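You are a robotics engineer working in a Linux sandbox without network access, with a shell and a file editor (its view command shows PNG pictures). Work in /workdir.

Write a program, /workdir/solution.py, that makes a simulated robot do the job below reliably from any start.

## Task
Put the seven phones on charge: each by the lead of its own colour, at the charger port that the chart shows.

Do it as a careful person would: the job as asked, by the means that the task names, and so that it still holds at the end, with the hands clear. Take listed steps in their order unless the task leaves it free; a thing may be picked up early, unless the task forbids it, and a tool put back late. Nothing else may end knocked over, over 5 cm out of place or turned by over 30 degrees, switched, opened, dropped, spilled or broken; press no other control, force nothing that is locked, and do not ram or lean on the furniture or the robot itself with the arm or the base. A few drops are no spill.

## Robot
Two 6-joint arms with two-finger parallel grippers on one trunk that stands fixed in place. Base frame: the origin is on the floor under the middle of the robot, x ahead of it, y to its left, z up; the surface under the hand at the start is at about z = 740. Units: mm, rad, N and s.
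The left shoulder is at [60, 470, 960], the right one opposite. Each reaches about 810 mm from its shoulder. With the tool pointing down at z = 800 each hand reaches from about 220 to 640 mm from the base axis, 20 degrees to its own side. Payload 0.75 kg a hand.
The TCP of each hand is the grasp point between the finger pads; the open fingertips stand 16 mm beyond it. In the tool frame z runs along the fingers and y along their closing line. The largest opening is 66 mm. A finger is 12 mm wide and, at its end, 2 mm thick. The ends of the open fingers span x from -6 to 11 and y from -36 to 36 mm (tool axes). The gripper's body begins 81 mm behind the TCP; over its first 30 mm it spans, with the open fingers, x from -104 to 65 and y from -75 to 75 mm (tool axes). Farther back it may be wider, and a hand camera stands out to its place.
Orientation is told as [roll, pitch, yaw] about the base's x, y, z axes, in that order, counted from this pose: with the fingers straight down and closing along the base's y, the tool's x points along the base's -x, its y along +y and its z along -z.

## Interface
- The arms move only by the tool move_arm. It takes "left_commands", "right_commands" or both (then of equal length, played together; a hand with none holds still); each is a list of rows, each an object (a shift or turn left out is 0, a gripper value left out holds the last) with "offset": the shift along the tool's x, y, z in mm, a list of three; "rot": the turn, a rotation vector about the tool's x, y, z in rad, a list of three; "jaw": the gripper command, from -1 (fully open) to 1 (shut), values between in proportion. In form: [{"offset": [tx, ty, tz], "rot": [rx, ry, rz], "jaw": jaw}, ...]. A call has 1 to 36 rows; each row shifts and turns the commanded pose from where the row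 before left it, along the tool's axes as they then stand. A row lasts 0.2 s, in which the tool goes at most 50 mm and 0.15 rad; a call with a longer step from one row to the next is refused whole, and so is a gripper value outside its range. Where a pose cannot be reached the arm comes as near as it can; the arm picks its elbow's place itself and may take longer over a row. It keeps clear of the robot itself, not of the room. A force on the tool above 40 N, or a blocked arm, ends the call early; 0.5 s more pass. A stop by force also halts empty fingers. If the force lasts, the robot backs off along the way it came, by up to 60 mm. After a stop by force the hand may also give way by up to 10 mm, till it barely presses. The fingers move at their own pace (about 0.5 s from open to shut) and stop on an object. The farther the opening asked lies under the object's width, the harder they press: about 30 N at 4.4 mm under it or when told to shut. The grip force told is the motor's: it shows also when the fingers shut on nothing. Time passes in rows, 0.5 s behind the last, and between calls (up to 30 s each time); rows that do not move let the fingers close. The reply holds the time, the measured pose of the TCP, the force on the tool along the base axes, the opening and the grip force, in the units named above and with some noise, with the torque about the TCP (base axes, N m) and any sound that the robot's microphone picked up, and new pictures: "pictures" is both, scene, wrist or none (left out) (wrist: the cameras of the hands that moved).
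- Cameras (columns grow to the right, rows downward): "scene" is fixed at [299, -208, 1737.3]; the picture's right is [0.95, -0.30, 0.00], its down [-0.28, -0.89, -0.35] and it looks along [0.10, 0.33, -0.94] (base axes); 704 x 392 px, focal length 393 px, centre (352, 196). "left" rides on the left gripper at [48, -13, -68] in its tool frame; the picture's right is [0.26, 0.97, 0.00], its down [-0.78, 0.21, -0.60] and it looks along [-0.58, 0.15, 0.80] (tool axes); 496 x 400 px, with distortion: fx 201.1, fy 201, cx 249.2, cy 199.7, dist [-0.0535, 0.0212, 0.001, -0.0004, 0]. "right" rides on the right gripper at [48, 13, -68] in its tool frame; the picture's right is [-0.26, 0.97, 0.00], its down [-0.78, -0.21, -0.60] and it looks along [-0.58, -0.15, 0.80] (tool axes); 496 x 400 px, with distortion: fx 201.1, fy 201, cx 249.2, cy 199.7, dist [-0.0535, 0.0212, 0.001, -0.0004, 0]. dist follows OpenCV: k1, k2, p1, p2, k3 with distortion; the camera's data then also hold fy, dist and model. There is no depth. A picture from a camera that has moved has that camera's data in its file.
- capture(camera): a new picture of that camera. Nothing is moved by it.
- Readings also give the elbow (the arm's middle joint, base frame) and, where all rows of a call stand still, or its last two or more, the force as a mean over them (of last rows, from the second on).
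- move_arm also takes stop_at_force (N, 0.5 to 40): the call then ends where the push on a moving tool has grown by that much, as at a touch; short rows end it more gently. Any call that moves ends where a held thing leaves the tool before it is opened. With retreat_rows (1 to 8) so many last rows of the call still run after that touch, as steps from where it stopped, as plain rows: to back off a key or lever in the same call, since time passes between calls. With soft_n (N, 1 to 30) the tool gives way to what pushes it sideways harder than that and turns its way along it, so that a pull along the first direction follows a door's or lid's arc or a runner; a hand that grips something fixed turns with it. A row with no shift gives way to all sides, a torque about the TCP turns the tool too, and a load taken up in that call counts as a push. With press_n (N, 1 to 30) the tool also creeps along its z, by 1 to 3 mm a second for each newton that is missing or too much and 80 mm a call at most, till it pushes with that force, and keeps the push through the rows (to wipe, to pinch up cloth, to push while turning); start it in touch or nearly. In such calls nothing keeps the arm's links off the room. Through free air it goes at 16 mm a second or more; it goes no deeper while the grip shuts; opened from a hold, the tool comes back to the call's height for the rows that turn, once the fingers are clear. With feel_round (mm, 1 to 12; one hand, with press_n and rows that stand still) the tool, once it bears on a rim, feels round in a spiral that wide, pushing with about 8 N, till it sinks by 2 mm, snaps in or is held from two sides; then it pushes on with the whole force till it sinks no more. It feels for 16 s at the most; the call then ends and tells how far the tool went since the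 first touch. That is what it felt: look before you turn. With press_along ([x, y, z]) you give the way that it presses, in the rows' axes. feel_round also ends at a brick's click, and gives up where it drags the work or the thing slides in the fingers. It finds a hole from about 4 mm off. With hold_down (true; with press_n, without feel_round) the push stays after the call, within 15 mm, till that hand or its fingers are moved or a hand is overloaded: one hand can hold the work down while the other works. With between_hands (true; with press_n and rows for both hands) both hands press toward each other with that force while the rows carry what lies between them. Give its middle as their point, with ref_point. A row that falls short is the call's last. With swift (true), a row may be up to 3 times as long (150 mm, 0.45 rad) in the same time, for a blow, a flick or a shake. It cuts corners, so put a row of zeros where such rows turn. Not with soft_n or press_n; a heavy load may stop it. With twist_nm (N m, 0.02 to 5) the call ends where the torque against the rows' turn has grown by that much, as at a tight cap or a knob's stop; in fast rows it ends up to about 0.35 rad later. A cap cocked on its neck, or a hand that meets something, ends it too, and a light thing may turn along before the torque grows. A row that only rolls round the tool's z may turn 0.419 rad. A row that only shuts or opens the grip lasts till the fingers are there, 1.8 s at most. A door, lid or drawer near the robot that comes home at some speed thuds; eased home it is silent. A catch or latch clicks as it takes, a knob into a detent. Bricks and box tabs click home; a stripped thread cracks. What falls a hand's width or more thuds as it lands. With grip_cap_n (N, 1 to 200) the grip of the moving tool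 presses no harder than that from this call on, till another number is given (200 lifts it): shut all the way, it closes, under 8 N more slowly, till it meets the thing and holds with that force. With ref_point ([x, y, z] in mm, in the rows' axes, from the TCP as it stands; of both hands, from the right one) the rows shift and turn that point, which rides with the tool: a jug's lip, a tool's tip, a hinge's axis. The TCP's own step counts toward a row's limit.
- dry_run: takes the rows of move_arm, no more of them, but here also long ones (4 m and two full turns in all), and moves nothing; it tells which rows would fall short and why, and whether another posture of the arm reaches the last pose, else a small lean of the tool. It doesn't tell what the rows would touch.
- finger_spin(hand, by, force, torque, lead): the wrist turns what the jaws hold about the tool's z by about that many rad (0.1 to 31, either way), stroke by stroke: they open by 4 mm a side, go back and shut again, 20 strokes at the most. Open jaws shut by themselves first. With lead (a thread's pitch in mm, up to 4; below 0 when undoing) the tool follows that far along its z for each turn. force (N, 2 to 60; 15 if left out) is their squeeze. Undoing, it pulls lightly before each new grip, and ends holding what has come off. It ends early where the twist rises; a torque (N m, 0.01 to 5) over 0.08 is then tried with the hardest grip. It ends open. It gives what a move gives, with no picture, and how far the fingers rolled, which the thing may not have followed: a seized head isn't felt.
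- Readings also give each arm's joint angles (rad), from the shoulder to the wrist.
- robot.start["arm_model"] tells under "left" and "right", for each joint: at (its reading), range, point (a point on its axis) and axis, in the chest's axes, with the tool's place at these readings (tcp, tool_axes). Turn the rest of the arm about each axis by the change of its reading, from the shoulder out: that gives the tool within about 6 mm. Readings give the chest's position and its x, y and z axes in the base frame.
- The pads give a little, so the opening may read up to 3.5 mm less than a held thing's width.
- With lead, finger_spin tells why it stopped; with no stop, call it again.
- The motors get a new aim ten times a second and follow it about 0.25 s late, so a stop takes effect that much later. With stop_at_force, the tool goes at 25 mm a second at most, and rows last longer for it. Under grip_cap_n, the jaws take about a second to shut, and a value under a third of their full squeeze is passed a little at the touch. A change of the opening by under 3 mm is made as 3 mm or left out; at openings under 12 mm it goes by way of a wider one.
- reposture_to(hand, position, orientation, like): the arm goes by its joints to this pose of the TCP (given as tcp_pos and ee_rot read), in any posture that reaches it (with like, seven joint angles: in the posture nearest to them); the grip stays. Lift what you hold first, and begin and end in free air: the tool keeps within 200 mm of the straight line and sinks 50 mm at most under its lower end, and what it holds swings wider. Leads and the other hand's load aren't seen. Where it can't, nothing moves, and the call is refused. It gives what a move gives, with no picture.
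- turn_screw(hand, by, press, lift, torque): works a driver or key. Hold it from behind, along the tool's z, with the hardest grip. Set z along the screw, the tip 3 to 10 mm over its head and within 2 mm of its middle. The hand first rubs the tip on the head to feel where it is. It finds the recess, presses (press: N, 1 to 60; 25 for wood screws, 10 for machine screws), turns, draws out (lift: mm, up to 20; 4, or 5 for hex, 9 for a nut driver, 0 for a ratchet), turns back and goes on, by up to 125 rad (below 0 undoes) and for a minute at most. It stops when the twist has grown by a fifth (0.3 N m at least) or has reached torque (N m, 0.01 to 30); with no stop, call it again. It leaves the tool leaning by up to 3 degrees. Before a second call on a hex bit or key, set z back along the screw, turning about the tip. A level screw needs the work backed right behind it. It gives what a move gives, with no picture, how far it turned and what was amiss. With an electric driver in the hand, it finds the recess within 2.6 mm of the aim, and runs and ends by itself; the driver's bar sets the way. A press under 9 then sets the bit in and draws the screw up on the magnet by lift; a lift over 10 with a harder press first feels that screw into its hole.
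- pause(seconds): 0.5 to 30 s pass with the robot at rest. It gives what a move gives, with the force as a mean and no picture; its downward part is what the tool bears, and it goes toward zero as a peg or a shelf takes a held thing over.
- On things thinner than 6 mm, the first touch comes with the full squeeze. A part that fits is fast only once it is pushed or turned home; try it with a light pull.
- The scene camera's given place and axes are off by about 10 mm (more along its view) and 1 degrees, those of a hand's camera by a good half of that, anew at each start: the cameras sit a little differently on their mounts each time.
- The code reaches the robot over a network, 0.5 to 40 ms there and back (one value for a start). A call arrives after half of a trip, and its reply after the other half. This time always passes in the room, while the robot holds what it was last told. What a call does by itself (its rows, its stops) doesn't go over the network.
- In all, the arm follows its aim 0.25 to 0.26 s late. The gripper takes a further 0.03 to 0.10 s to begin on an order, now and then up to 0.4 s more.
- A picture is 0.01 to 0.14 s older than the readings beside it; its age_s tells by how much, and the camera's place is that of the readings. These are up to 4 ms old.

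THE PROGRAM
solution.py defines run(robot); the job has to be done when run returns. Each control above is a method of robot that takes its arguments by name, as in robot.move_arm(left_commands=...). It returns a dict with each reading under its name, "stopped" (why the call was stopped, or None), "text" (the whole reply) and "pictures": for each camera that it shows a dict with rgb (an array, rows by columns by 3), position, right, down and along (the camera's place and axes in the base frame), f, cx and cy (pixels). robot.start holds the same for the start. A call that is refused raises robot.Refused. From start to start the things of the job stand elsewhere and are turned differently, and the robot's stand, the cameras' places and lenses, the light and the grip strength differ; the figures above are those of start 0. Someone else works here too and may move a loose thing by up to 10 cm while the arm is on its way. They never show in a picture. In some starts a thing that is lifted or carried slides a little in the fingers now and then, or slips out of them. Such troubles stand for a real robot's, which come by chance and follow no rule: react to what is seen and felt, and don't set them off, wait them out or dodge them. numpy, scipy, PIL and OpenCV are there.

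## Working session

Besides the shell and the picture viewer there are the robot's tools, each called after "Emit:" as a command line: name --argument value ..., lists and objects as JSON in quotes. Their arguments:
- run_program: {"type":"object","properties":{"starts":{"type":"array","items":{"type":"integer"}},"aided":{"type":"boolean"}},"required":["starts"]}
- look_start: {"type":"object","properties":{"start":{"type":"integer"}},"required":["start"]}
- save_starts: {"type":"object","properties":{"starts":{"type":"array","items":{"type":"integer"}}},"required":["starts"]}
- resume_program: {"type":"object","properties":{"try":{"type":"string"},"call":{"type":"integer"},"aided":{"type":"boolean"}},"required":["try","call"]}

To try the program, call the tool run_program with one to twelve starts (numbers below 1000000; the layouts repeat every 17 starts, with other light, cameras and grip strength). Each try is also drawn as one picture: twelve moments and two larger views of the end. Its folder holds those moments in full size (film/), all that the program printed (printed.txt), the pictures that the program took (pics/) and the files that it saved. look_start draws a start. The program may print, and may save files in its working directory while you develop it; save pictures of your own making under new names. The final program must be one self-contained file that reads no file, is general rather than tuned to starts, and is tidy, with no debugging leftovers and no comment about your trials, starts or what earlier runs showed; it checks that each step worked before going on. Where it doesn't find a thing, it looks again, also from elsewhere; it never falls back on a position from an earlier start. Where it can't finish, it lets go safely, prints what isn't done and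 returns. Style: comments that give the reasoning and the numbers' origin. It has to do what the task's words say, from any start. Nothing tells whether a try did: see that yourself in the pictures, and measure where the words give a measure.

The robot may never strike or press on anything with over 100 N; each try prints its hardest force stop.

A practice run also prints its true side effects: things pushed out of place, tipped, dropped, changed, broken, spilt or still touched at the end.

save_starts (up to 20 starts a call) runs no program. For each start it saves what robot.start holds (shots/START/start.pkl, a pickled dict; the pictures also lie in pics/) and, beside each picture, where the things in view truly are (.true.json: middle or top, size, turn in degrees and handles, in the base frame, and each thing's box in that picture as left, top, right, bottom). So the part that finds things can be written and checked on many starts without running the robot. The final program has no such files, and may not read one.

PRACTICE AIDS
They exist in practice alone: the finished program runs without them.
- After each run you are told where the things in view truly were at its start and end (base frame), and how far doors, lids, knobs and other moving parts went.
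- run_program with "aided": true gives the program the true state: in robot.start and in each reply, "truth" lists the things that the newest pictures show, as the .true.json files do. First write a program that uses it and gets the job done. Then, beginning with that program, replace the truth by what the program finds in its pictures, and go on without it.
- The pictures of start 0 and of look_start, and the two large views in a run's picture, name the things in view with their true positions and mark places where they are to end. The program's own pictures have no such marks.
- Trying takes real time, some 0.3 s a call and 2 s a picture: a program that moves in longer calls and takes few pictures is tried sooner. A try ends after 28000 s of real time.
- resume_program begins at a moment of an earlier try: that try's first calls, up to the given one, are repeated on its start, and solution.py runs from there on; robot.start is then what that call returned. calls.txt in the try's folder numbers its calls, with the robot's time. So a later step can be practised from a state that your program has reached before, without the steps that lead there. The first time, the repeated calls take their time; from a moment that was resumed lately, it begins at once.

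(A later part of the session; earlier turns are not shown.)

```bash
cd /workdir; cat src/f_job.py
```

```text
# ---------------------------------------------------------------- the job

# With more lean than 40 degrees the hand's camera would come within 15 mm of the table.
LEANS = np.arange(-10, 41, 5) * DEG
BACKS = (15, 12, 18, 21)  # where to grip a plug's body, in mm behind the shoulder
# Seen from 230 mm above, these spots cover all the table in front of the station.
SURVEY = [np.array([x, y, 0.0]) for x, y in ((-50, 330), (-180, 330), (-180, 110), (-50, 110),
                                             (-50, -110), (-180, -110), (-180, -330), (-50, -330))]
TABLE = np.moveaxis(np.mgrid[-300:80:2, -500:500:2, 3:4][..., 0], 0, -1).astype(float)  # cells of the map
COMPASS = np.stack([np.cos(np.arange(24) * 15 * DEG), np.sin(np.arange(24) * 15 * DEG), np.zeros(24)], -1)


def cells(points):
    return (points[..., 1::-1] - TABLE[0, 0, 1::-1]) / 2


def ends_of(colour):
    return [End(colour, WIDE), End(colour, NARROW)]


def middle_of(end, pose):
    return pose(-end.plug.length / 2 * X)


def under(cover, pose, behind, ahead, near, far):
    """What a map holds, at every millimetre, in two strips on either side of a plug's axis."""
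    strip = np.mgrid[behind:ahead, near:far, 0:1].reshape(3, -1).T
    return sample(cover, cells(Pose(turn(pose.heading * Z), pose.p)(np.r_[strip, strip * [1, -1, 1]])))


class Job:
    def __init__(self, robot):
        self.arms = [Arm(robot, "left"), Arm(robot, "right")]
        self.parked = set()
        self.hold = None
        self.chart, self.phones = [], []  # votes
        self.mouths = {}  # end: the mouth that it belongs in
        self.seen = {}  # end: its pose when it was last seen
        self.doubted = []  # (end, place) where a closer look did not bear a sighting out
        self.seated = set()  # ends heard to latch
        self.redone = Counter()  # end: how often it was judged to have left its latch
        self.unlatched = set()  # ends that came out, but may still stick in their mouths
        self.drags = Counter()  # end: how often it was dragged since it was last lifted
        self.lost = set()  # ends that cannot be seen, or not be taken where they lie
        self.current = None  # the lead whose turn it is
        # A map of each lead: 1 where it lies, 0 where it does not, 0.1 where nothing was seen.
        self.leads = {colour: np.full(TABLE.shape[:2], 0.1, np.float32) for colour in COLOURS}
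        self.chance = np.random.default_rng(0)

    # ---- taking turns

    def park(self, arm):
        if arm not in self.parked:
            arm.swing(arm.chain.posture(aim([300, 450 * arm.sign, 1000], 0)))
            self.parked.add(arm)

    def use(self, arm):
        """Both hands work over the same strip of table, so the idle one waits beside its shoulder."""
        self.park(self.arms[arm.side == "left"])
        self.parked.discard(arm)
        return arm

    # ---- getting to know the hands and the station

    def find_mount(self, arm):
        """The black fingers show best against bare table, wide open and half shut."""
        x, y = (400, 400) if arm.side == "left" else (370, -150)
        for dx, dy, dz in ((0, 0, 0), (-30, -60, 20), (0, 50, 40), (-50, 0, 60)):
            arm.swing(arm.chain.posture(aim([x + dx, y + dy, 850 + dz], -20 * DEG)), opening=66, look=True)
            shots = [(arm.picture(), arm.opening)]
            arm.grip(34, look=True)
            mount = fit_mount(arm.side, shots + [(arm.picture(), arm.opening)])
            note('mount', arm.side, mount and mount.minus(nominal_mount(arm.side)) * SC)  #dev
            if mount:
                arm.mount = mount
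                return
        raise Trouble(f"the {arm.side} camera does not make out its fingers")

    def find_station(self, arm):
        y = 150 if arm.side == "left" else 0
        for x, dy, z, lean in ((420, 0, 910, 42), (400, 50, 890, 35), (400, -30, 930, 30), (370, 90, 900, 42)):
            arm.swing(arm.chain.posture(aim([x, y + dy * arm.sign, z], lean * DEG)), opening=66, look=True)
            picture = arm.picture()
            if arm.locate(picture, afresh=True):
                return self.read_labels(arm, picture)
            note('NO LOCK', arm.side)  #dev
        raise Trouble(f"the {arm.side} camera does not find the charger")

    def read_labels(self, arm, picture):
        self.chart += chart_votes(picture, arm.camera)
        self.phones += phone_votes(picture, arm.camera)

    def look_at_station(self, arm, hand):
        if arm.ease(hand) > 0:
            self.use(arm).travel(hand, opening=66, look=True)
            picture = arm.picture()
            c = arm.hand  #dev
            if fit := arm.locate(picture):
                self.read_labels(arm, picture)
            note('  cal', fit and (fit.share, len(fit.seated), arm.hand.minus(c) * SC))  #dev

    def calibrate(self, arm):
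        """The joints read degrees wrong; views of the station from several postures tell by how much."""
        self.find_mount(self.use(arm))
        self.find_station(arm)
        y = 75 if arm.side == "left" else -130
        for x, dy, z, lean, heading in ((-60, 0, 140, 35, 0), (-30, 50, 115, 20, 0), (-80, 80, 100, 15, -20),
                                        (-80, -40, 90, 35, 15), (-70, 0, 70, 35, 0)):
            self.look_at_station(arm, aim([x, y + dy * arm.sign, z], lean * DEG, heading * arm.sign * DEG))
        arm.rise()
        note(arm.state * np.r_[1, 1, 1, [57.3] * 7, SC, SC])  #dev

    def read_chart(self):
        """Gives each plug its mouth, looking again from further places while anything is in doubt."""
        for y in (0, 120, -120, 220, -220, 60, -60, 170, -170):
            ports, slots = settle(self.chart), settle(self.phones)
            note('chart', ports, slots, len(self.chart), len(self.phones))  #dev
            if ports and slots:
                for colour in COLOURS:
                    self.mouths[End(colour, WIDE)] = port_place(ports[colour])
                    self.mouths[End(colour, NARROW)] = socket_place(slots[colour])
                return
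            self.look_at_station(self.arms[y < -50], aim([-50, y, 140], 25 * DEG))
        raise Trouble("the chart or the phones' colours cannot be read")

    # ---- finding plugs

    def overlook(self, spot, height):
        """A picture from above this spot, by the hand that gets there with least ado."""
        def view(arm, slant):
            # With the fingers 8 degrees back from the line of sight, they hide nothing near the spot.
            hand = aim([0, 0, 0], (slant - 8) * DEG)
            hand = hand.shifted(spot + height * (turn(-slant * DEG * Y) @ Z) - hand(arm.mount.p))
            hand = hand.shifted(max(ROAM_Z - hand(FINGERTIP)[:, 2].min(), 0) * Z)
            return min(arm.ease(hand), 8) - 3 * (arm in self.parked) - slant / 8, arm, hand

        _, arm, hand = max((view(arm, slant) for arm in self.arms for slant in (0, 10, 20, 30, 40)), key=lambda v: v[0])
        self.use(arm).travel(hand, opening=66, look=True)
        picture = arm.picture()
        arm.locate(picture)
        uv, shown = table_view(picture, arm.camera, TABLE, steep=0.6)
        for colour, cover in self.leads.items():
            cover[shown] = sample(lead_likeness(picture, colour), uv[shown]) > 0
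        return arm, picture

    def sightings(self, arm, picture, colour, around, level=0.0):
        """Loose plugs of this colour."""
        plugged = [arm.camera.inv()(body_corners(end.plug, 3.0) + self.mouths[end])
                   for end in self.seated if end.colour == colour]
        kinds = [plug for plug in (WIDE, NARROW) if End(colour, plug) not in self.seated]
        return spot_plugs(picture, arm.camera, colour, kinds, around, level, picture.cover(plugged))

    def survey(self):
        """Maps the leads and finds the loose plugs."""
        best = {}
        for spot in SURVEY:
            arm, picture = self.overlook(spot, 230)
            mosaic(arm, picture, spot is SURVEY[0], spot is SURVEY[-1])  #dev
            for colour in filter(self.loose, COLOURS):
                for one in self.sightings(arm, picture, colour, spot):
                    end = End(colour, one.plug)
                    if one.score > best.get(end, 0):
                        best[end], self.seen[end] = one.score, one.pose
        for end in sorted(self.mouths.keys() - self.seen.keys() - self.lost):
            self.attempt(self.find, end)
        for end in best: note('  seen', end.colour, end.plug.name, best[end], self.seen[end].p, self.seen[end].heading / DEG)  #dev

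    def sitting(self, end):
        """How far the plug stands out of its mouth, and its pose if that can be made out."""
        mouth, prior, found, out = self.mouths[end], spread(3, 1, 0.7, 2 * DEG, 3 * DEG, 4 * DEG), [], np.inf
        # Home, just out, swung aside, or hanging by its tip. From above a droop hardly shows, so
        # that guess has to fit much better than the others.
        guesses = [(0, Pose(p=mouth - 0.5 * X)), (0.07, Pose(p=mouth - 5 * X)),
                   (0.25, Pose(turn(-20 * DEG * Y), mouth - 5 * X))]
        guesses += [(0.15, Pose(turn(side * 20 * DEG * Z), mouth - 3 * X - side * Y)) for side in (-1, 1)]
        for aside in (0, 35, -35):
            arm, picture = self.overlook((mouth - 20 * X + aside * Y) * [1, 1, 0], mouth[2] + 120)
            fits = [fit_plug(picture, arm.camera, *end, guess, prior) for _, guess in guesses]
            fit = fits[np.argmax([one.share - handicap for one, (handicap, _) in zip(fits, guesses)])]
            snap(picture, arm.camera, end.plug, fit.pose)  #dev
            note('  sitting', end.colour, end.plug.name, fit.share, fit.pose.minus(Pose(p=mouth)) * SC, tru(arm.reply, f'{end.plug.name} {end.colour} plug'))  #dev
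            if fit.share > 0.6 and shows(picture, arm.camera, *end, fit.pose):
                found.append((mouth[0] - fit.pose.p[0], fit.pose))
                # That a plug is out takes a second view, since pulling at a latched one does harm.
                if found[0][0] < 3.2 or len(found) > 1:
                    break
            if fits[0].share > 0.35 and shows(picture, arm.camera, *end, Pose(p=mouth)):
                out = 2.5  # under cords; halfway between latched and not
        return min(found, key=lambda finding: finding[0], default=(out, None))

    def unseat(self, end):
        note('UNSEAT', end.colour, end.plug.name)  #dev
        self.seated.remove(end)
        self.unlatched.add(end)
        self.redone[end] += 1

    def audit(self):
        """Finds out which plugs it was that were heard to pop out."""
        missing = max(len(self.seated) - sum(arm.snaps - arm.pops for arm in self.arms), 0)
        hand = min(self.arms, key=lambda arm: arm in self.parked).hand.p
        outs = {}
        # Latched, a body stands 0.6 mm off the face, else at least 4 mm; a slanting view may add 2 mm.
        for end in sorted(self.seated, key=lambda end: (end.colour != self.current, abs(self.mouths[end] - hand)[1])):
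            if sum(out > 3.2 for out in outs.values()) < missing:
                outs[end] = self.sitting(end)[0] - 0.7 * self.redone[end]
        for end in sorted(outs, key=outs.get, reverse=True)[:missing]:
            self.unseat(end)

    def review(self):
        """A last look at every mouth: a plug that is levered out by its cord makes no sound."""
        for end in sorted(self.seated, key=lambda end: self.mouths[end][1]):
            out, pose = self.sitting(end)
            # The play in a socket is good for 7 degrees; a plug that is turned farther gets one fresh start.
            if out > 3.9 or pose and abs(pose.heading) > 11 * DEG and not self.redone[end]:
                self.unseat(end)

    def find(self, end):
        """Looks where the plug last was, then before its lead's port, then all over the table."""
        port = self.mouths[End(end.colour, WIDE)]
        last = middle_of(end, self.seen.get(end, Pose(p=port - 70 * X))) * [1, 1, 0]
        spots = [(last, 170), ((port - 70 * X) * [1, 1, 0], 200)]
        spots += [(spot, 230) for spot in sorted(SURVEY, key=lambda spot: np.linalg.norm(spot - last))]
        best, found = -np.inf, None
        for spot, height in spots:
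            # No two looks are quite alike, so that one unlucky sheen or overlap does not come back.
            arm, picture = self.overlook(spot + np.r_[self.chance.uniform(-15, 15, 2), 0], height)
            sightings = self.sightings(arm, picture, end.colour, spot)
            for one in sightings or self.sightings(arm, picture, end.colour, spot, CHARGER_TOP):
                doubts = sum(who == end and np.linalg.norm(place - one.middle) < 15 for who, place in self.doubted)
                score = one.score - 0.15 * doubts - 0.3 * (one.plug is not end.plug)
                note('  find', spot, one.plug.name, one.score, score, one.pose.p, one.pose.heading / DEG)  #dev
                snap(picture, arm.camera, one.plug, one.pose)  #dev
                if score > best:
                    best, found = score, one.pose
            if best > 0.72:
                break
        if found is None:
            self.lost.add(end)
            raise Trouble("the plug is not to be seen")
        self.lost.discard(end)
        self.seen[end] = found
        # Only a view from straight above tells which cords lie over the plug and which beside it.
        if np.linalg.norm((middle_of(end, found) - spot)[:2]) > 35:
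            self.overlook(middle_of(end, found) * [1, 1, 0], 170)
        return found

    def follow_cord(self, end, pose):
        """The cord's way from this plug on or, with no pose, from where the cord last shows."""
        def traced_from(plug, pose):
            return trace_cord(picture, arm.camera, end.colour, pose(-(plug.length + SLEEVE) * X),
                              pose.heading + np.arange(160, 201, 10) * DEG)

        if pose:
            arm, picture = self.overlook(np.maximum(pose(-110 * X) * [1, 1, 0], [-190, -400, 0]), 200)
            way = traced_from(end.plug, pose)[:30]
            traced(picture, arm.camera, way)  #dev
            self.overlook(middle_of(end, pose) * [1, 1, 0], 170)
            return way
        lying = TABLE[self.leads[end.colour] > 0.5]
        if not len(lying):
            raise Trouble("its cord is not to be seen")
        arm, picture = self.overlook(np.r_[self.chance.uniform(-170, -130), np.median(lying[:, 1]), 0], 240)
        other, = set(ends_of(end.colour)) - {end}
        way = traced_from(other.plug, self.seen[other]) if other in self.seen else []
        if len(way) < 25:
            way = max((trace_cord(picture, arm.camera, end.colour, start, np.arange(0, 360, 10) * DEG)
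                       for start in self.chance.choice(lying, 5)), key=len)
        traced(picture, arm.camera, way)  #dev
        if len(way) < 12:
            raise Trouble("its cord cannot be followed")
        # A grip in the half next to the lost end leaves slack toward the other one.
        return way[:len(way) // 2:-1]
< truncated lines 275-440 >
...place(end, grip, pose.p) or place
                note('  shift', grip.arm.side, grip.lean / DEG, grip.back)  #dev
                self.pick(end, pose, grip)
                self.drags[end] = 0
                return self.put_down(place)
        self.drag(end, pose)

    def drag_options(self, end, pose, way):
        """(cost, plug or bare cord, where to take it, where to leave it, grip, where the plug then lies)"""
        foreign = self.foreign(end, pose, way)
        at_fingers, at_plug = cv2.blur(foreign, (11, 11)), cv2.blur(foreign, (17, 23))
        lies = middle_of(end, pose) if pose else way[0]
        holds = [(end.plug, pose, 0.0)] if pose else []
        for k in range(2, len(way) - 2, 2):
            along = way[k + 2] - way[k - 2]
            heading = np.arctan(along[1] / (along[0] or 1e-9))
            holds.append((BARE, Pose(turn(heading * Z), way[k]), np.linalg.norm(way[0] - lies) + 5 * k))
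        lengths = np.repeat([40, 60, 85, 115], 13)
        steps, parts = lengths[:, None] * np.tile(COMPASS[6:19], (4, 1)), np.linspace(0, 1, 30)[:, None]
        for plug, start, trailing in holds:
            spot = start(-plug.length / 2 * X)
            # The plug follows like a trailer, once the slack is taken up.
            pulled = np.linalg.norm(spot + steps - lies, axis=1) - trailing
            ends_up = lies + unit(spot + steps - lies) * pulled[:, None]
            # A cord that the fingers meet is pushed for all the rest of their way.
            ploughed = (sample(at_fingers, cells(spot + parts[..., None] * steps)) * (1 - parts)).mean(0) * lengths ** 2
            costs = (ploughed / 40 + 60 * sample(at_plug, cells(ends_up)) + 2 * self.snared(end, ends_up)
                     + (lengths + trailing) / 60 + 2 * (plug is BARE) + 30 * (pulled < (30 if pose else 55)))
            for other in self.seated.intersection(ends_of(end.colour)):
                # Neither draw the cord taut to the plugged end, nor pinch that end's strand as well.
                costs += 30 * (np.linalg.norm(spot + steps - self.mouths[other], axis=1) + trailing > CORD)
                strands = under(self.leads[end.colour], start, -10, 10, 0.5, 7).mean() / 0.29
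                costs += 15 * (plug is BARE) * max(strands - 1.2, 0)
            for ease, drawback, grip in self.grips(plug, start, foreign):
                for k in np.argsort(costs)[:15]:
                    goal = Pose(p=(spot + steps[k] + plug.length / 2 * X) * [1, 1, 0] + plug.height / 2 * Z)
                    yield costs[k] + drawback - min(ease, 8) / 2, plug, start, goal, grip, ends_up[k]

    def drag(self, end, pose=None):
        """Slides a plug into the open, by its body or its cord; what is not lifted hooks nothing."""
        self.lost.discard(end)
        self.drags[end] += 1
        options = sorted(self.drag_options(end, pose, self.follow_cord(end, pose)), key=lambda option: option[0])
        for cost, plug, start, goal, grip, ends_up in options[:300]:
            arm, hand = grip.arm, hand_at(plug, goal, grip)
            if arm.ease(hand) > 0 and clearance(hand(hand_points(plug.width + 2 * GAP)), self.columns) > 2:
                break
        else:
            raise Trouble("neither it nor its cord lies where a hand can take it")
        note('  drag', cost, plug.name, start.p, start.heading / DEG, goal.p, ends_up, arm.side, grip.lean / DEG, grip.back)  #dev
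        if plug is BARE:
            self.use(arm).travel(hand_at(plug, start, grip).shifted(ROAM_Z * Z), opening=plug.width + 2 * GAP)
            arm.go(hand_at(plug, start, grip).shifted(16 * Z))
            arm.descend(hand_at(plug, start, grip))
            self.shut(End(end.colour, BARE), start, grip)
        else:
            self.pick(end, start, grip)
        arm.nudge(6 * Z)
        # The joints' friction reads as up to 15 N; much more than that means that something is snagged.
        arm.go(hand.shifted(5 * Z), pace=5, stop_at_force=25)
        self.seen[end] = Pose(p=ends_up + end.plug.length / 2 * X)
        self.let_go()

    def detour(self, end):
        """A phone's cord hangs across the port below it and curves toward its own; go round the other side."""
        for colour, plug in self.seated:
            phone, port = (self.mouths[End(colour, kind)][1] for kind in (NARROW, WIDE))
            if plug is NARROW and end.plug is WIDE and abs(phone - self.mouths[end][1]) < 20:
                # Half a plug, a finger and half a cord make 12 mm; as much again is to spare.
                return phone + np.copysign(24, phone - port) - self.mouths[end][1]
        return 0.0

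    def connect(self, end):
        """One go at getting the plug home, or at least to a better place."""
        pose = self.sitting(end)[1] if end in self.unlatched else None
        self.unlatched.discard(end)
        if not pose:
            pose = self.find(end)
            if self.drags[end] < 2 and self.hemmed(end, pose):
                return self.drag(end, pose)
        grip = self.direct_grip(end, pose)
        if grip is None:
            return self.shift(end, pose)
        self.pick(end, pose, grip)
        self.drags[end] = 0
        self.hold.check()
        self.hold.lift(self.columns)
        self.hold.check()
        self.seen[end] = Pose(p=self.mouths[end] - 40 * X)
        self.hold.insert(self.mouths[end], self.detour(end))
        self.let_go()

    def recover(self):
        """Lays down what is held, rather than dropping it, and takes the hand out of the way."""
        hold = self.hold
        try:
            if hold and hold.plug is not BARE and not hold.home and hold.arm.opening > 0.5 and (hold.tip[2] > 14 or hold.askew):
                if place := self.free_place(hold.end, hold.grip, hold.tip):
                    self.put_down(place)
        except Trouble as trouble:
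            print(f"While laying the plug down, {trouble}.")
        try:
            if self.hold:
                self.let_go()
            for arm in set(self.arms) - self.parked:
                arm.rise()
        except Trouble as trouble:
            print(f"While drawing back, {trouble}.")

    # ---- choosing what comes next

    def loose(self, colour):
        return [end for end in ends_of(colour) if end not in self.seated]

    def course(self, colour):
        """Along the station: where this lead's wide and narrow plug lie, and where they go."""
        goals = [self.mouths[end][1] for end in ends_of(colour)]
        return [self.seen[end].p[1] if end in self.seen else goal for end, goal in zip(ends_of(colour), goals)] + goals

    def sequence(self, colour):
        """The order of a lead's two ends."""
        wide, narrow, port, phone = self.course(colour)
        # Where the ends have to swap sides the wide one goes first, or its cord would press the phone's
        # cord against the ports. Otherwise the first is the one that leaves the other farther aside.
        if (wide - narrow) * (port - phone) < 0 or (port - narrow - wide + phone) * (port - phone) > 0:
            return ends_of(colour)
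        return ends_of(colour)[::-1]

    def snare(self, colour, end, places):
        """From 0 to 1: how surely a lead, once plugged in, covers a plug whose middle lies at these places."""
        wide, narrow, port, phone = self.course(colour)
        if end.colour == colour:
            first = self.sequence(colour)[0]
            return (end != first) * np.clip((42 - abs(places[..., 1] - self.mouths[first][1])) / 15, 0, 1)
        # The springy cord settles in a loop 145 mm long, or in a curl at 115 mm where its ends have
        # swapped sides. Either ends in a bend of 30 mm radius that leans toward the phone's side.
        reach = 115 if (wide - narrow) * (port - phone) < 0 else 145
        bend = port + np.copysign(65, phone - port) + (phone - port) / 4
        hull = np.array([[50, port, 0], [-55, port, 0], [50, phone, 0], [30 - reach, bend, 0]]) @ COMPASS.T
        outside = (places @ COMPASS.T - (hull + [[5], [5], [0], [30]]).max(0)).max(-1)
        return np.clip((35 - outside) / 20, 0, 1)

    def trailed(self, end, places):
        """Where a plug's middle gets to when its lead's other end is plugged in."""
        first = self.sequence(end.colour)[0]
        if end == first or first in self.seated:
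            return places
        # The cord's spring pushes it up to the charger, unless it lies well to one side.
        drawn = abs(places[..., 1:2] - self.mouths[first][1]) < 75
        return places + drawn * np.maximum(-38 - places[..., :1], 0) * X

    def snared(self, end, places):
        """The same for all leads; those whose turn is yet to come may well come after this plug's."""
        total, trailed = 0, self.trailed(end, places)
        for colour in COLOURS:
            sure = len(self.loose(colour)) < 2 or colour in (self.current, end.colour)
            weight = 1 if sure else 0.2 * (end.colour != self.current)
            total += weight * np.maximum(self.snare(colour, end, places), 0.6 * self.snare(colour, end, trailed))
        return total

    def covering(self, colour, end):
        """From 0 to 1: how near to this plug the other lead crosses or touches the plug's own."""
        if min(abs(y - self.seen[end].p[1]) for y in self.course(colour)[:2]) > 150:
            return 0.0  # too far off; what shows of its colour here is a blend of others
        zone = np.mgrid[-140:6:2, -14:15:2, 0:1].T
        near = np.clip((zone[..., 0] + 140) / 100, 0, 1)
        found = sample(self.leads[colour], cells(self.seen[end](zone))) > 0.5
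        return np.sort(near * found, None)[-8:].mean()

    def hindrance(self, first, later):
        """How much trouble it makes to plug in one lead while another still lies on the table."""
        wide, narrow, port, phone = self.course(first)
        cost = 0.3 * (abs(phone - self.course(later)[2]) < 20)  # its cord would hang over the other's port
        for end in self.seen.keys() - self.seated:
            middle = middle_of(end, self.seen[end])
            if end.colour == first:
                cost += 3 * self.covering(later, end)  # lifting it would throw the other lead about
            elif end.colour == later:
                swept = (middle[1] - (wide + narrow) / 2) * (middle[1] - (port + phone) / 2) < 0
                snared = max(self.snare(first, end, place) for place in (middle, self.trailed(end, middle)))
                cost += 1.5 * snared + 0.35 * swept
        return cost

    def first_of(self, colours):
        """The first lead of the order in which these get least in each other's way."""
        cost = {pair: self.hindrance(*pair) for pair in permutations(colours, 2)}
        order = min(permutations(colours), key=lambda order: sum(cost[pair] for pair in combinations(order, 2)))
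        note('order', *order, sum(cost[pair] for pair in combinations(order, 2)), [(a[0] + b[0], round(float(cost[a, b]), 1)) for a, b in combinations(order, 2) if cost[a, b] > 0.5])  #dev
        return order[0]

    def in_the_way(self, end):
        """Whether a loose plug would be covered once the current lead, or its first end, is plugged in."""
        middle = middle_of(end, self.seen[end])
        if end.colour != self.current:
            return self.snare(self.current, end, middle) > 0.5
        if len(self.loose(end.colour)) < 2 or end == self.sequence(end.colour)[0]:
            return False
        plugged = [colour for colour in COLOURS if colour == end.colour or len(self.loose(colour)) < 2]
        trailed = self.trailed(end, middle)
        return max(self.snare(colour, end, trailed) - (colour != end.colour) * self.snare(colour, end, middle)
                   for colour in plugged) > 0.5

    def clear(self, end):
        pose = self.find(end)
        if self.in_the_way(end):
            (self.drag if self.hemmed(end, pose) else self.shift)(end, pose)

    def make_room(self):
        """Moves plugs that are in the way: the outer ones first, and the lead's own last."""
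        middle = np.mean(self.course(self.current)[2:])
        for end in sorted(self.seen.keys() - self.seated - self.unlatched,
                          key=lambda end: (end.colour == self.current, -abs(self.seen[end].p[1] - middle))):
            for _ in range(2):
                if self.in_the_way(end):
                    save_job(self); note('===== room', end.colour, end.plug.name)  #dev
                    self.attempt(self.clear, end)
                    overview(self, self.seen[end].p[1], 'room ' + end.colour + ' ' + end.plug.name)  #dev

    def attempt(self, action, *ends):
        """Does one thing, and tidies up if it goes wrong. Returns whether it went well."""
        try:
            action(*ends)
            return True
        except Exception as trouble:  # whatever it was, the hand must not be left as it is
            note('TROUBLE', trouble if isinstance(trouble, Trouble) else 'BUG ' + __import__('traceback').format_exc())  #dev
            print("".join(f"The {plug.name} {colour} plug: " for colour, plug in ends) + f"{trouble}.")
            self.recover()
            return False

    def plug_in(self, colour):
        """Both ends go in one after the other, before other leads can bury the second."""
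        self.current = colour
        self.make_room()
        for end in self.sequence(colour):
            mishaps = 0
            for _ in range(7):
                self.attempt(self.audit)
                if end in self.seated or CALL[0] > CAP: break  #dev
                #final if end in self.seated:
                #final     break
                if mishaps > 1 or mishaps and end in self.lost:
                    save_job(self); note('===== tug', end.colour, end.plug.name)  #dev
                    mishaps = 0
                    self.attempt(self.drag, end)
                else:
                    save_job(self); note('=====', end.colour, end.plug.name, time.process_time())  #dev
                    mishaps += not self.attempt(self.connect, end)
            overview(self, self.mouths[end][1] * .5, end.colour + ' ' + end.plug.name)  #dev

    def prepare(self):
        for arm in self.arms[::-1]:
            self.calibrate(arm)
        self.read_chart()

    def work(self):
        failures = Counter()
        # Seven turns do it if all goes well; the rest are for plugs that come out again.
        for _ in range(24):
            save_job(self); note('===== survey', time.process_time())  #dev
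            self.attempt(self.audit)
            self.attempt(self.survey if any(map(self.loose, COLOURS)) else self.review)
            waiting = [colour for colour in COLOURS if self.loose(colour) and failures[colour] < 4]
            if not waiting:
                return
            if CALL[0] > CAP: return  #dev
            colour = self.first_of([c for c in waiting if failures[c] == min(failures[c] for c in waiting)])
            self.plug_in(colour)
            failures[colour] += bool(self.loose(colour))
```

```bash
cd /workdir; sed -n 272,445p src/f_job.py
```

```text
            raise Trouble("its cord cannot be followed")
        # A grip in the half next to the lost end leaves slack toward the other one.
        return way[:len(way) // 2:-1]

    # ---- choosing how to take them

    @property
    def columns(self):
        """What stands firm: charger, rack, and the seated plugs with their sleeves."""
        columns = [(0, CHARGER_DEPTH, -CHARGER_HALF, CHARGER_HALF, CHARGER_TOP),
                   (RACK_X, 220, -RACK_HALF, RACK_HALF, PHONE_TOP)]
        for end in self.seated:
            (x, y, z), plug = self.mouths[end], end.plug
            columns.append((x - plug.length - SLEEVE, x, y - plug.width / 2, y + plug.width / 2, z + plug.height / 2))
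        return columns

    def foreign(self, end, pose=None, way=()):
        """A map of all but this plug and its cord's way: 1 for leads that are plugged in, 0.5 for the others."""
        own = np.zeros(TABLE.shape[:2], np.uint8)
        if len(way):
            cv2.polylines(own, [cells(way).round().astype(np.int32)], False, 1, 5)
        if pose:
            x, y, _ = np.moveaxis(Pose(turn(pose.heading * Z), pose.p).inv()(TABLE), -1, 0)
            behind = -x - end.plug.length
            # Colour bleeds by 3 mm, and behind its sleeve the cord may already curve.
            half = np.where(behind < 4, end.plug.width / 2 + 3.5, 4.5 + 0.3 * np.maximum(behind - SLEEVE, 0))
            own |= (x < end.plug.tongue + 3) & (behind < (SLEEVE + 2 if len(way) else 35)) & (abs(y) < half)
        maps = {**self.leads, end.colour: self.leads[end.colour] * (1 - own)}
        if (wide := End(end.colour, WIDE)) in self.seated:
            # Right over a plug of its own colour, the cord from the port does not show.
            maps[end.colour][(abs(TABLE[..., 1] - self.mouths[wide][1]) < 2.1) & (TABLE[..., 0] > -56)] = 1
        return np.max([cover * (1 if len(self.loose(colour)) < 2 else 0.5) for colour, cover in maps.items()], 0)

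    def hemmed(self, end, pose):
        """Whether lifting the plug would take along a cord that lies on it or comes between the fingers."""
        foreign, plug = self.foreign(end, pose), end.plug
        between = (under(foreign, pose, -38, 0, 0.5, plug.width / 2 + GAP + 1) > 0.6).sum()
        on_top = (under(foreign, pose, 2 - plug.length, -2, 0.5, plug.width / 2 - 2) > 0.3).sum()
        note('  hemmed', between, on_top)  #dev
        return max(between, on_top) > 16  # square mm: a piece of cord as long as it is thick

    def grips(self, plug, pose, foreign):
        """(ease, drawback, grip) for each way to take a plug or a spot of cord without striking anything firm."""
        points, columns = np.r_[hand_points(plug.width + 2 * GAP), hand_points(plug.width - 4)], self.columns
        # Only upright fingers reach a cord on the table with their whole edge.
        backs, liked, span = ((0,), 0, 18) if plug is BARE else (BACKS, 30, 7)
        for back in backs:
            # A cord in the strips where the fingers come down would be pinched too.
            crowded = under(foreign, pose, -back - span, span - back, plug.width / 2 + 2, plug.width / 2 + GAP + 4).mean()
            for arm in self.arms:
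                for lean in LEANS:
                    grip = Grip(arm, lean, back)
                    hand = hand_at(plug, pose, grip)
                    if clearance(hand(points) + 3 * Z, columns) > 2 and (ease := arm.ease(hand)) > 0:
                        drawback = 9 * span * crowded + abs(back - backs[0]) / 4 + abs(lean / DEG - liked) / 10
                        yield ease, drawback + self.chance.uniform(0, 0.3), grip

    def ease_at_mouth(self, end, grip):
        """Under 15 degrees of lean the fingers' front edges would meet the charger before the plug is home."""
        mouth = Pose(p=self.mouths[end])
        return grip.arm.ease(hand_at(end.plug, mouth, grip)) if grip.lean > 14 * DEG else -np.inf

    def direct_grip(self, end, pose):
        """The best grip that takes the plug all the way into its mouth, or None."""
        options = [(min(ease, self.ease_at_mouth(end, grip), 14), drawback, grip)
                   for ease, drawback, grip in self.grips(end.plug, pose, self.foreign(end, pose))]
        best = max((option for option in options if option[0] > 0), key=lambda o: o[0] - o[1], default=None)
        note('  grip', best and (best[0], best[1], best[2].arm.side, best[2].lean / DEG, best[2].back))  #dev
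        return best and best[2]

    def free_place(self, end, grip, near):
        """A bare place, not far off, where this grip can lay the plug and one grip can take it home."""
        onward = [other for other in (Grip(arm, lean, 15) for lean in LEANS[::-1] for arm in self.arms)
                  if self.ease_at_mouth(end, other) > 0]
        # Any farther back, most of the cord would hang over the table's edge.
        places = np.mgrid[-180:-49:10, -320:321:10, 0:1].reshape(3, -1).T + end.plug.height / 2 * Z
        middles = places - end.plug.length / 2 * X
        crowded = sample(cv2.blur(self.foreign(end, self.seen[end]), (23, 29)), cells(middles - 5 * X))
        way = np.linalg.norm((places - near)[:, :2], axis=1)
        snared = self.snared(end, middles)
        costs = 25 * crowded + 4 * snared + way / 90 + 10 * (way < 30)
        for other in set(self.loose(end.colour)) & self.seen.keys() - {end}:
            # Laid across its own lead's other leg, a plug twists the cord and is rolled over by it.
            apart = (places[:, 1] - self.seen[other].p[1]) * np.sign(near[1] - self.seen[other].p[1])
            costs += 3 * np.clip((30 - apart) / 20, 0, 1)
        least, best = np.inf, None
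        for cost, place in sorted(zip(costs, places), key=lambda option: option[0]):
            if cost < least and grip.arm.ease(hand_at(end.plug, Pose(p=place), grip)) > 2:
                # Once it is let go, the cord's spring may swing the plug by as much as 45 degrees.
                for heading in (-45, 45, -20, 20, 0):
                    swung = Pose(turn(heading * DEG * Z), place)
                    if cost < least and not any(g.arm.ease(hand_at(end.plug, swung, g)) > 3 for g in onward):
                        cost += 2 if end.colour == self.current else 0.3
                if cost < least:
                    least, best = cost, Pose(p=place)
        note('  place', best and best.p, least, costs.min())  #dev
        return best

    # ---- handling them

    def pick(self, end, pose, grip):
        plug, arm = end.plug, self.use(grip.arm)
        hand = hand_at(plug, pose, grip)
        arm.travel(hand.shifted(ROAM_Z * Z), opening=plug.width + 2 * GAP)
        for height, reach in ((50, 10), (16, 5)):
            arm.go(hand.shifted(height * Z), look=True)
            picture = arm.picture()
            arm.locate(picture)
            fit = fit_plug(picture, arm.camera, *end, pose, spread(4, 4, 2, 5 * DEG, 5 * DEG, 6 * DEG), reach)
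            note('  aim', fit.share, len(fit.seated), fit.pose.minus(pose) * SC, fit.pose.p)  #dev
            snap(picture, arm.camera, plug, fit.pose)  #dev
            if not shows(picture, arm.camera, *end, fit.pose) or np.linalg.norm(fit.pose.p - pose.p) > 15:
                self.doubted.append((end, middle_of(end, pose)))
                raise Trouble("the plug is not where it was seen")
            if fit.share > 0.45:
                self.seen[end] = pose = fit.pose
                hand = hand_at(plug, pose, grip)
        # A finger that lands on a neighbour may yet fit in closer to the plug.
        left, right = under(self.foreign(end, pose), pose, -grip.back - 7, 7 - grip.back,
                            plug.width / 2 + 3, plug.width / 2 + GAP + 4).reshape(2, -1).sum(1)
        for aside in (0, 3, 4.5):
            beside = hand.shifted(np.copysign(aside, right - left) * hand.R[:, 1])
            if aside:
                note('  SIDESTEP', aside, left, right)  #dev
                arm.go(beside.shifted(18 * Z))
            if arm.descend(beside):
                break
        self.shut(end, pose, grip)
        if not self.hold.lie:
            self.doubted += 2 * [(end, middle_of(end, pose))]
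            self.let_go()
            raise Trouble("the fingers shut on something else than the plug alone")

    def shut(self, end, pose, grip):
        grip.arm.grip(0)
        note('  shut', grip.arm.opening, grip.arm.reply[grip.arm.side + '_grasp_force'], grip.arm.hand.minus(hand_at(end.plug, pose, grip)) * SC)  #dev
        self.hold = Hold(end, grip, pose)

    def let_go(self):
        if self.hold.home:
            self.seated.add(self.hold.end)
            self.seen[self.hold.end] = Pose(p=self.mouths[self.hold.end])
        arm, plug, self.hold = self.hold.arm, self.hold.plug, None
        arm.grip(plug.width + 2 * GAP)
        arm.nudge(-45 * arm.hand.R[:, 2], pace=15)
        arm.rise()

    def put_down(self, place):
        hold = self.hold
        # A low carry disturbs other leads least, but the loops of plugged ones stand off the table.
        way = np.linspace(hold.tip, place.p, 30)
        loops = cv2.dilate(self.foreign(hold.end), np.ones((31, 31)))
        height = CARRY_Z if sample(loops, cells(way)).max() > 0.6 or clearance(way, self.columns) < 15 else 22
        hold.lift(self.columns, height)
        # A plug that stands on its side tips over when it is let go leaning by more than 30 degrees.
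        roll = self.chance.choice([-42, 42]) * DEG * hold.askew
        note('  lay', hold.lie, height, roll)  #dev
        hold.lay_down(place, height, roll)
        self.seen[hold.end] = place
        self.let_go()

    def shift(self, end, pose):
        """Lays a plug that is in the way, turned away or on the other hand's side where it can be taken."""
        options = sorted(self.grips(end.plug, pose, self.foreign(end, pose)), key=lambda o: o[1] - min(o[0], 14))
        for _, _, grip in options[:12]:
            if place := self.free_place(end, grip, pose.p):
                # Cords may have moved since that part of the table was last seen.
                self.overlook(place.p * [1, 1, 0], 200)
                place = self.free_place(end, grip, pose.p) or place
                note('  shift', grip.arm.side, grip.lean / DEG, grip.back)  #dev
                self.pick(end, pose, grip)
                self.drags[end] = 0
                return self.put_down(place)
        self.drag(end, pose)
```

```bash
cd /workdir; cat src/d_arm.py src/g_run.py
```

```text
# ---------------------------------------------------------------- the arms

DOWN = np.diag([-1.0, 1.0, -1.0])  # the tool's axes with the fingers straight down
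JOINTS = [0, 1, 3, 4, 5, 6]  # the third of the seven readings belongs to no joint


def aim(point, lean, heading=0.0):
    """A hand pose whose fingers lean forward from straight down and face along `heading`."""
    return Pose(turn(heading * Z) @ turn(-lean * Y) @ DOWN, point)


class Chain:
    """One arm's kinematics, from the robot's own model."""

    def __init__(self, start, side):
        model = start["arm_model"][side]
        chest = np.array(start["chest position"])
        self.at = np.array(model["at"])[JOINTS]
        self.limits = np.array(model["range"])[JOINTS]
        self.points = np.array(model["point"])[JOINTS] + chest
        self.axes = unit(np.array(model["axis"])[JOINTS])
        self.tool = Pose(Rotation.from_matrix(np.array(model["tool_axes"]).T).as_matrix(), model["tcp"] + chest)

    def forward(self, q):
        """Tool pose and its Jacobian."""
        link, points, axes = Pose(), [], []
        for point, axis, R in zip(self.points, self.axes, turn(self.axes * (q - self.at)[:, None])):
            points.append(link(point))
            axes.append(link.R @ axis)
            link = link @ Pose(R, point - R @ point)
        tool = link @ self.tool
        return tool, np.vstack([np.cross(axes, tool.p - np.array(points)).T, np.array(axes).T])

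    def solve(self, pose, q):
        """Joint angles near q that give this pose, or None."""
        q = np.array(q, float)
        for _ in range(40):
            tool, J = self.forward(q)
            step = np.linalg.lstsq(J, pose.minus(tool), rcond=None)[0]
            if abs(step).max() < 1e-6:
                return q
            q += step * min(1, 0.4 / abs(step).max())
        return None

    def posture(self, pose):
        """The one set of joint angles for this pose with the elbow up and the wrist bent its usual way."""
        away = pose.p - self.points[0]
        turned = self.axes[0, 2] * np.arctan2(away[1], away[0])
        q = self.solve(pose, [turned, 0.6, 1.6, -0.5, 0.8, turned + 0.5])
        if q is not None and np.sin(q[4]) < 0:
            q = self.solve(pose, q * [1, 1, 1, 1, -1, 1] + [0, 0, 0, np.pi, 0, np.pi])
        if q is None:
            return None
        q = (q + np.pi) % (2 * np.pi) - np.pi
        return q if ((q > self.limits[:, 0] + 0.02) & (q < self.limits[:, 1] - 0.02)).all() else None


class Arm:
    """Moves one hand in the station's frame and learns, from every picture, where it truly is.

    A Kalman filter holds the station's place in the base frame (x, y, z, yaw), the six joints'
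    zero errors, what is left of the camera mount's error, and a small local error (gear play)
    that fades as the hand moves on.
    """
    STATIC = np.r_[100, 100, 4, 0.2, np.array([1.2, 0.6, 0.6, 3.5, 2, 3.5]) * DEG, [0.7] * 3, [0.3 * DEG] * 3]
    LOCAL = np.r_[[0.5] * 3, [0.15 * DEG] * 3]
    STIFFNESS = 1e3 * np.array([76, 220, 232, 58, 120, 20])  # N mm per rad, from torque and lag in a push

    def __init__(self, robot, side):
        self.robot, self.side = robot, side
        self.sign = 1 if side == "left" else -1
        self.chain = Chain(robot.start, side)
        self.mount = nominal_mount(side)
        self.state = np.r_[500.0, 100.0, TABLE_Z, np.zeros(19)]  # a rough middle of the table
        self.doubt = np.diag(np.r_[self.STATIC, self.LOCAL] ** 2)
        self.q = self.wood = None
        self.snaps = self.pops = 0  # plugs heard to latch and to come out while this arm moved
        self.read(robot.start)
        self.command = self.told

    def read(self, reply):
        def own(name):
            return np.array(reply[f"{self.side}_{name}"], float)
        self.told = Pose(Rotation.from_euler("xyz", own("ee_rot")).as_matrix() @ DOWN, own("tcp_pos"))
        # Joint readings come in steps of 0.1 degree, 1 mm at the hand; the pose reads ten times finer.
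        coarse = own("joint angles")[JOINTS]
        tool, J = self.chain.forward(coarse)
        weighted = J.T @ spread([0.05] * 3, [0.03 * DEG] * 3)
        q = coarse + np.linalg.solve(weighted @ J + spread([0.1 * DEG] * 6), weighted @ self.told.minus(tool))
        if self.q is not None:
            keep = np.r_[np.ones(16), np.full(6, np.exp(-abs(q - self.q).sum() / 0.3))]
            self.state *= keep
            self.doubt = self.doubt * np.outer(keep, keep) + np.diag(np.r_[np.zeros(16), self.LOCAL ** 2] * (1 - keep ** 2))
        self.q, self.reply = q, reply
        self.opening, self.force = float(own("opening")), own("force")
        self.snaps += (reply.get("heard") or "").count("snap")
        self.pops += (reply.get("heard") or "").count("pop")

    @staticmethod
    def station_in_base(state):
        return Pose(turn(state[3] * Z), state[:3])

    def in_base(self, vector):
        return turn(self.state[3] * Z) @ vector

    def camera_at(self, q, state):
        tool = self.chain.forward(q + state[4:10])[0]
        return (self.station_in_base(state).inv() @ tool @ self.mount.moved(state[10:16])).moved(state[16:])

    @property
    def camera(self):
        return self.camera_at(self.q, self.state)

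    @property
    def hand(self):
        return self.camera @ self.mount.inv()

    def joints_for(self, hand):
        """The readings at which the fingers would truly have this pose, or None."""
        camera = (hand @ self.mount).moved(-self.state[16:])
        q = self.chain.posture(self.station_in_base(self.state) @ camera @ self.mount.moved(self.state[10:16]).inv())
        return None if q is None else q - self.state[4:10]

    # ---- seeing

    def picture(self):
        picture = Picture(self.reply["pictures"][self.side])
        picture.fingers = finger_mask(picture, self.mount, self.opening)
        self.wood = wood_in(picture) if self.wood is None else self.wood
        picture.balanced = picture.rgb if self.wood is None else (picture.rgb * WOOD / self.wood).astype(np.float32)
        return picture

    def camera_slopes(self):
        camera = self.camera
        return slopes(lambda step: self.camera_at(self.q, self.state + step).minus(camera), len(self.state))

    def learn(self, fit):
        """Takes in a measured camera pose."""
        before = self.state
        noise = np.linalg.inv(fit.information + spread([1e3] * 3, [10] * 3))
        for _ in range(3):
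            H = self.camera_slopes()
            gain = self.doubt @ H.T @ np.linalg.inv(H @ self.doubt @ H.T + noise)
            self.state = before + gain @ (fit.pose.minus(self.camera) + H @ (self.state - before))
        self.doubt = self.doubt - gain @ H @ self.doubt

    def locate(self, picture, afresh=False, covered=0):
        """Matches the station to the picture and learns from it. Returns the fit, or None."""
        hidden = cv2.dilate(picture.fingers | covered, np.ones((7, 7)))

        def usable(camera, edges, uv):
            return ~behind_charger(camera.p, edges.points) & (sample(hidden, uv) == 0)

        H = self.camera_slopes()
        doubt = H @ self.doubt @ H.T
        if afresh:
            guesses = search_station(picture, self.told @ self.mount, hidden)
            prior = spread([20] * 3, [3 * DEG] * 3)
        else:
            draws = np.random.default_rng(0).multivariate_normal(np.zeros(6), doubt, 12)
            guesses = [self.camera] + [self.camera.moved(1.5 * draw) for draw in draws]
            prior = np.linalg.inv(9 * doubt)
        fits = []
        for guess in guesses:
            fits.append(fit_edges([(picture, picture.value, STATION, usable)], guess, prior, (5, 4, 3, 2, 2, 1.5, 1.5)))
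            if fits[-1].share > 0.8 and not afresh:
                break
        # A right match seats over 80 % of the edges that leads do not cover, a wrong one under half.
        fit = max(fits, key=lambda f: len(f.seated), default=None)
        if fit is None or fit.share < 0.55 or len(fit.seated) < 25:
            return None
        self.learn(fit)
        return fit

    # ---- moving

    def rows_to(self, pose, pace=35.0, count=1):
        """Rows that take the command straight to this base-frame pose at `pace` mm a row."""
        start, change, rows = self.command, pose.minus(self.command), []
        count = max(count, int(np.ceil(max(np.linalg.norm(change[:3]) / pace, np.linalg.norm(change[3:]) / 0.12))))
        for k in range(1, count + 1):
            # The robot keeps only tenths of a millimetre of a row, so the rest is carried on.
            step = self.command.inv() @ start.moved(change * k / count)
            offset, rot = step.p.round(1), turn_vector(step.R).round(3)
            rows.append({"offset": offset.tolist(), "rot": rot.tolist()})
            self.command = self.command @ Pose(turn(rot), offset)
        return rows

    def play(self, rows, look, **options):
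        for first in range(0, len(rows), 36):
            if look and first + 36 >= len(rows):
                options["pictures"] = "wrist"
            try:
                self.read(self.robot.move_arm(**{f"{self.side}_commands": rows[first:first + 36]}, **options))
                stop = self.reply["stopped"]
            except self.robot.Refused as refusal:
                stop = refusal
            if stop:
                self.command = self.told
                raise Trouble(stop)

    def finish(self, rows, opening=None, look=False, **options):
        """Plays the rows, with the fingers going to `opening` on the way, and comes to rest."""
        # A picture is older than its readings, so the arm must stand still before it is taken.
        rows = rows + [{}, {}]
        if opening is not None:
            rows[0]["jaw"] = 1 - opening / 33
        self.play(rows, look, **options)

    def needs(self, hand):
        q = self.joints_for(hand)
        if q is None:
            raise Trouble(f"the {self.side} hand cannot reach {hand.p.round()}")
        return q

    def go(self, hand, pace=20.0, **more):
        """Straight to this hand pose."""
        q = self.needs(hand)
        if abs(q - self.q)[3] > 1.2:  # so near its dead point the wrist cannot keep up with a straight line
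            return self.swing(q, **more)
        self.finish(self.rows_to(self.chain.forward(q)[0], pace), **more)
        self.check_arrival()

    def check_arrival(self):
        # Near its own body the robot stops short without saying so, and takes further rows from there.
        # Sag and friction alone make up to 20 mm and 0.05 rad.
        short = self.command.minus(self.told)
        if np.linalg.norm(short[:3]) > 35 or np.linalg.norm(short[3:]) > 0.2:
            self.command = self.told
            raise Trouble(f"the {self.side} hand stopped short")

    def swing(self, q, **more):
        """To these joint angles by the joints, which never folds the wrist through its dead point."""
        start = self.chain.solve(self.command, self.q)
        start = self.q if start is None else start
        goal = self.chain.forward(q)[0].p
        count = int(max(abs(q - start).max() / 0.12, np.linalg.norm(goal - self.command.p) / 32)) + 1
        floor, rows = min(goal[2], self.command.p[2]), []
        for k in range(1, count + 1):
            # The joints' way is an arc, which must not sag toward the table.
            pose = self.chain.forward(start + (q - start) * k / count)[0]
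            rows += self.rows_to(pose.shifted(max(floor - pose.p[2], 0) * Z), 45.0)
        self.finish(rows, **more)
        self.check_arrival()

    def travel(self, hand, **more):
        self.swing(self.needs(hand), **more)

    def nudge(self, shift, pace=10.0, **more):
        """Shifts the command, and so keeps what earlier nudges did against the joints' friction."""
        self.finish(self.rows_to(self.command.shifted(self.in_base(shift)), pace, 2), **more)

    def descend(self, hand):
        """From just above this pose: down in short steps, each correcting the last. Returns whether it got there."""
        for height, gain in ((11, 0.8), (7.5, 0.6), (4, 0.5), (0.7, 0.4)):
            self.nudge((hand.p + height * Z - self.hand.p) * [gain, gain, 1])
            note('  down', height, self.hand.minus(hand) * SC, self.force)  #dev
        return self.hand.p[2] < hand.p[2] + 3.5  # a cord's thickness would be 4

    def rise(self):
        """Up to where the fingertips pass 25 mm over the phones."""
        if self.hand.p[2] < 100:
            self.nudge((105 - self.hand.p[2]) * Z, pace=20)

    def grip(self, opening, look=False):
        self.finish([{}], opening, look)

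    def ease(self, hand):
        """Degrees to spare at this pose before the wrist's dead point, a joint's stop or a straight elbow."""
        q = self.joints_for(hand)
        if q is None:
            return -np.inf
        # Dry runs tell that the robot's stand stops a low hand where its camera comes to x = 200.
        tool = self.chain.forward(q)[0]
        if tool(self.mount.p)[0] < 215 and tool.p[2] < TABLE_Z + 85:
            return -np.inf
        stops = np.minimum(q - self.chain.limits[:, 0], self.chain.limits[:, 1] - q).min()
        return min(q[4] - 8 * DEG, 2 * (stops - 2 * DEG), (q[2] - 30 * DEG) / 2, (130 * DEG - abs(q[3])) / 3) / DEG

    def give(self, point, force):
        """How far the command must lie beyond the hand (base frame) to push with `force` at its `point`."""
        tool, J = self.chain.forward(self.q)
        force = self.in_base(force)
        return J @ (J.T @ np.r_[force, np.cross(tool.R @ point, force)] / self.STIFFNESS)


class Trouble(Exception):
    """A step did not work out."""


def run(robot):
    robot = Spy(robot)  #dev
    job = Job(robot)
    try:
        if RESUME: load_job(job, RESUME)  #dev
        else: job.prepare()  #dev
        #final job.prepare()
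        job.work()
    except Trouble as trouble:
        print(f"Giving up: {trouble}.")
        job.recover()
    finally: dump(robot.start)  #dev
    for arm in job.arms:
        try:
            job.park(arm)
        except Trouble as trouble:
            print(f"While parking, {trouble}.")
    left = [f"the {plug.name} {colour} plug" for colour in COLOURS for plug in (WIDE, NARROW)
            if End(colour, plug) not in job.seated]
    print("Not plugged in: " + ", ".join(left) + "." if left else "All seven phones are on charge.")
```

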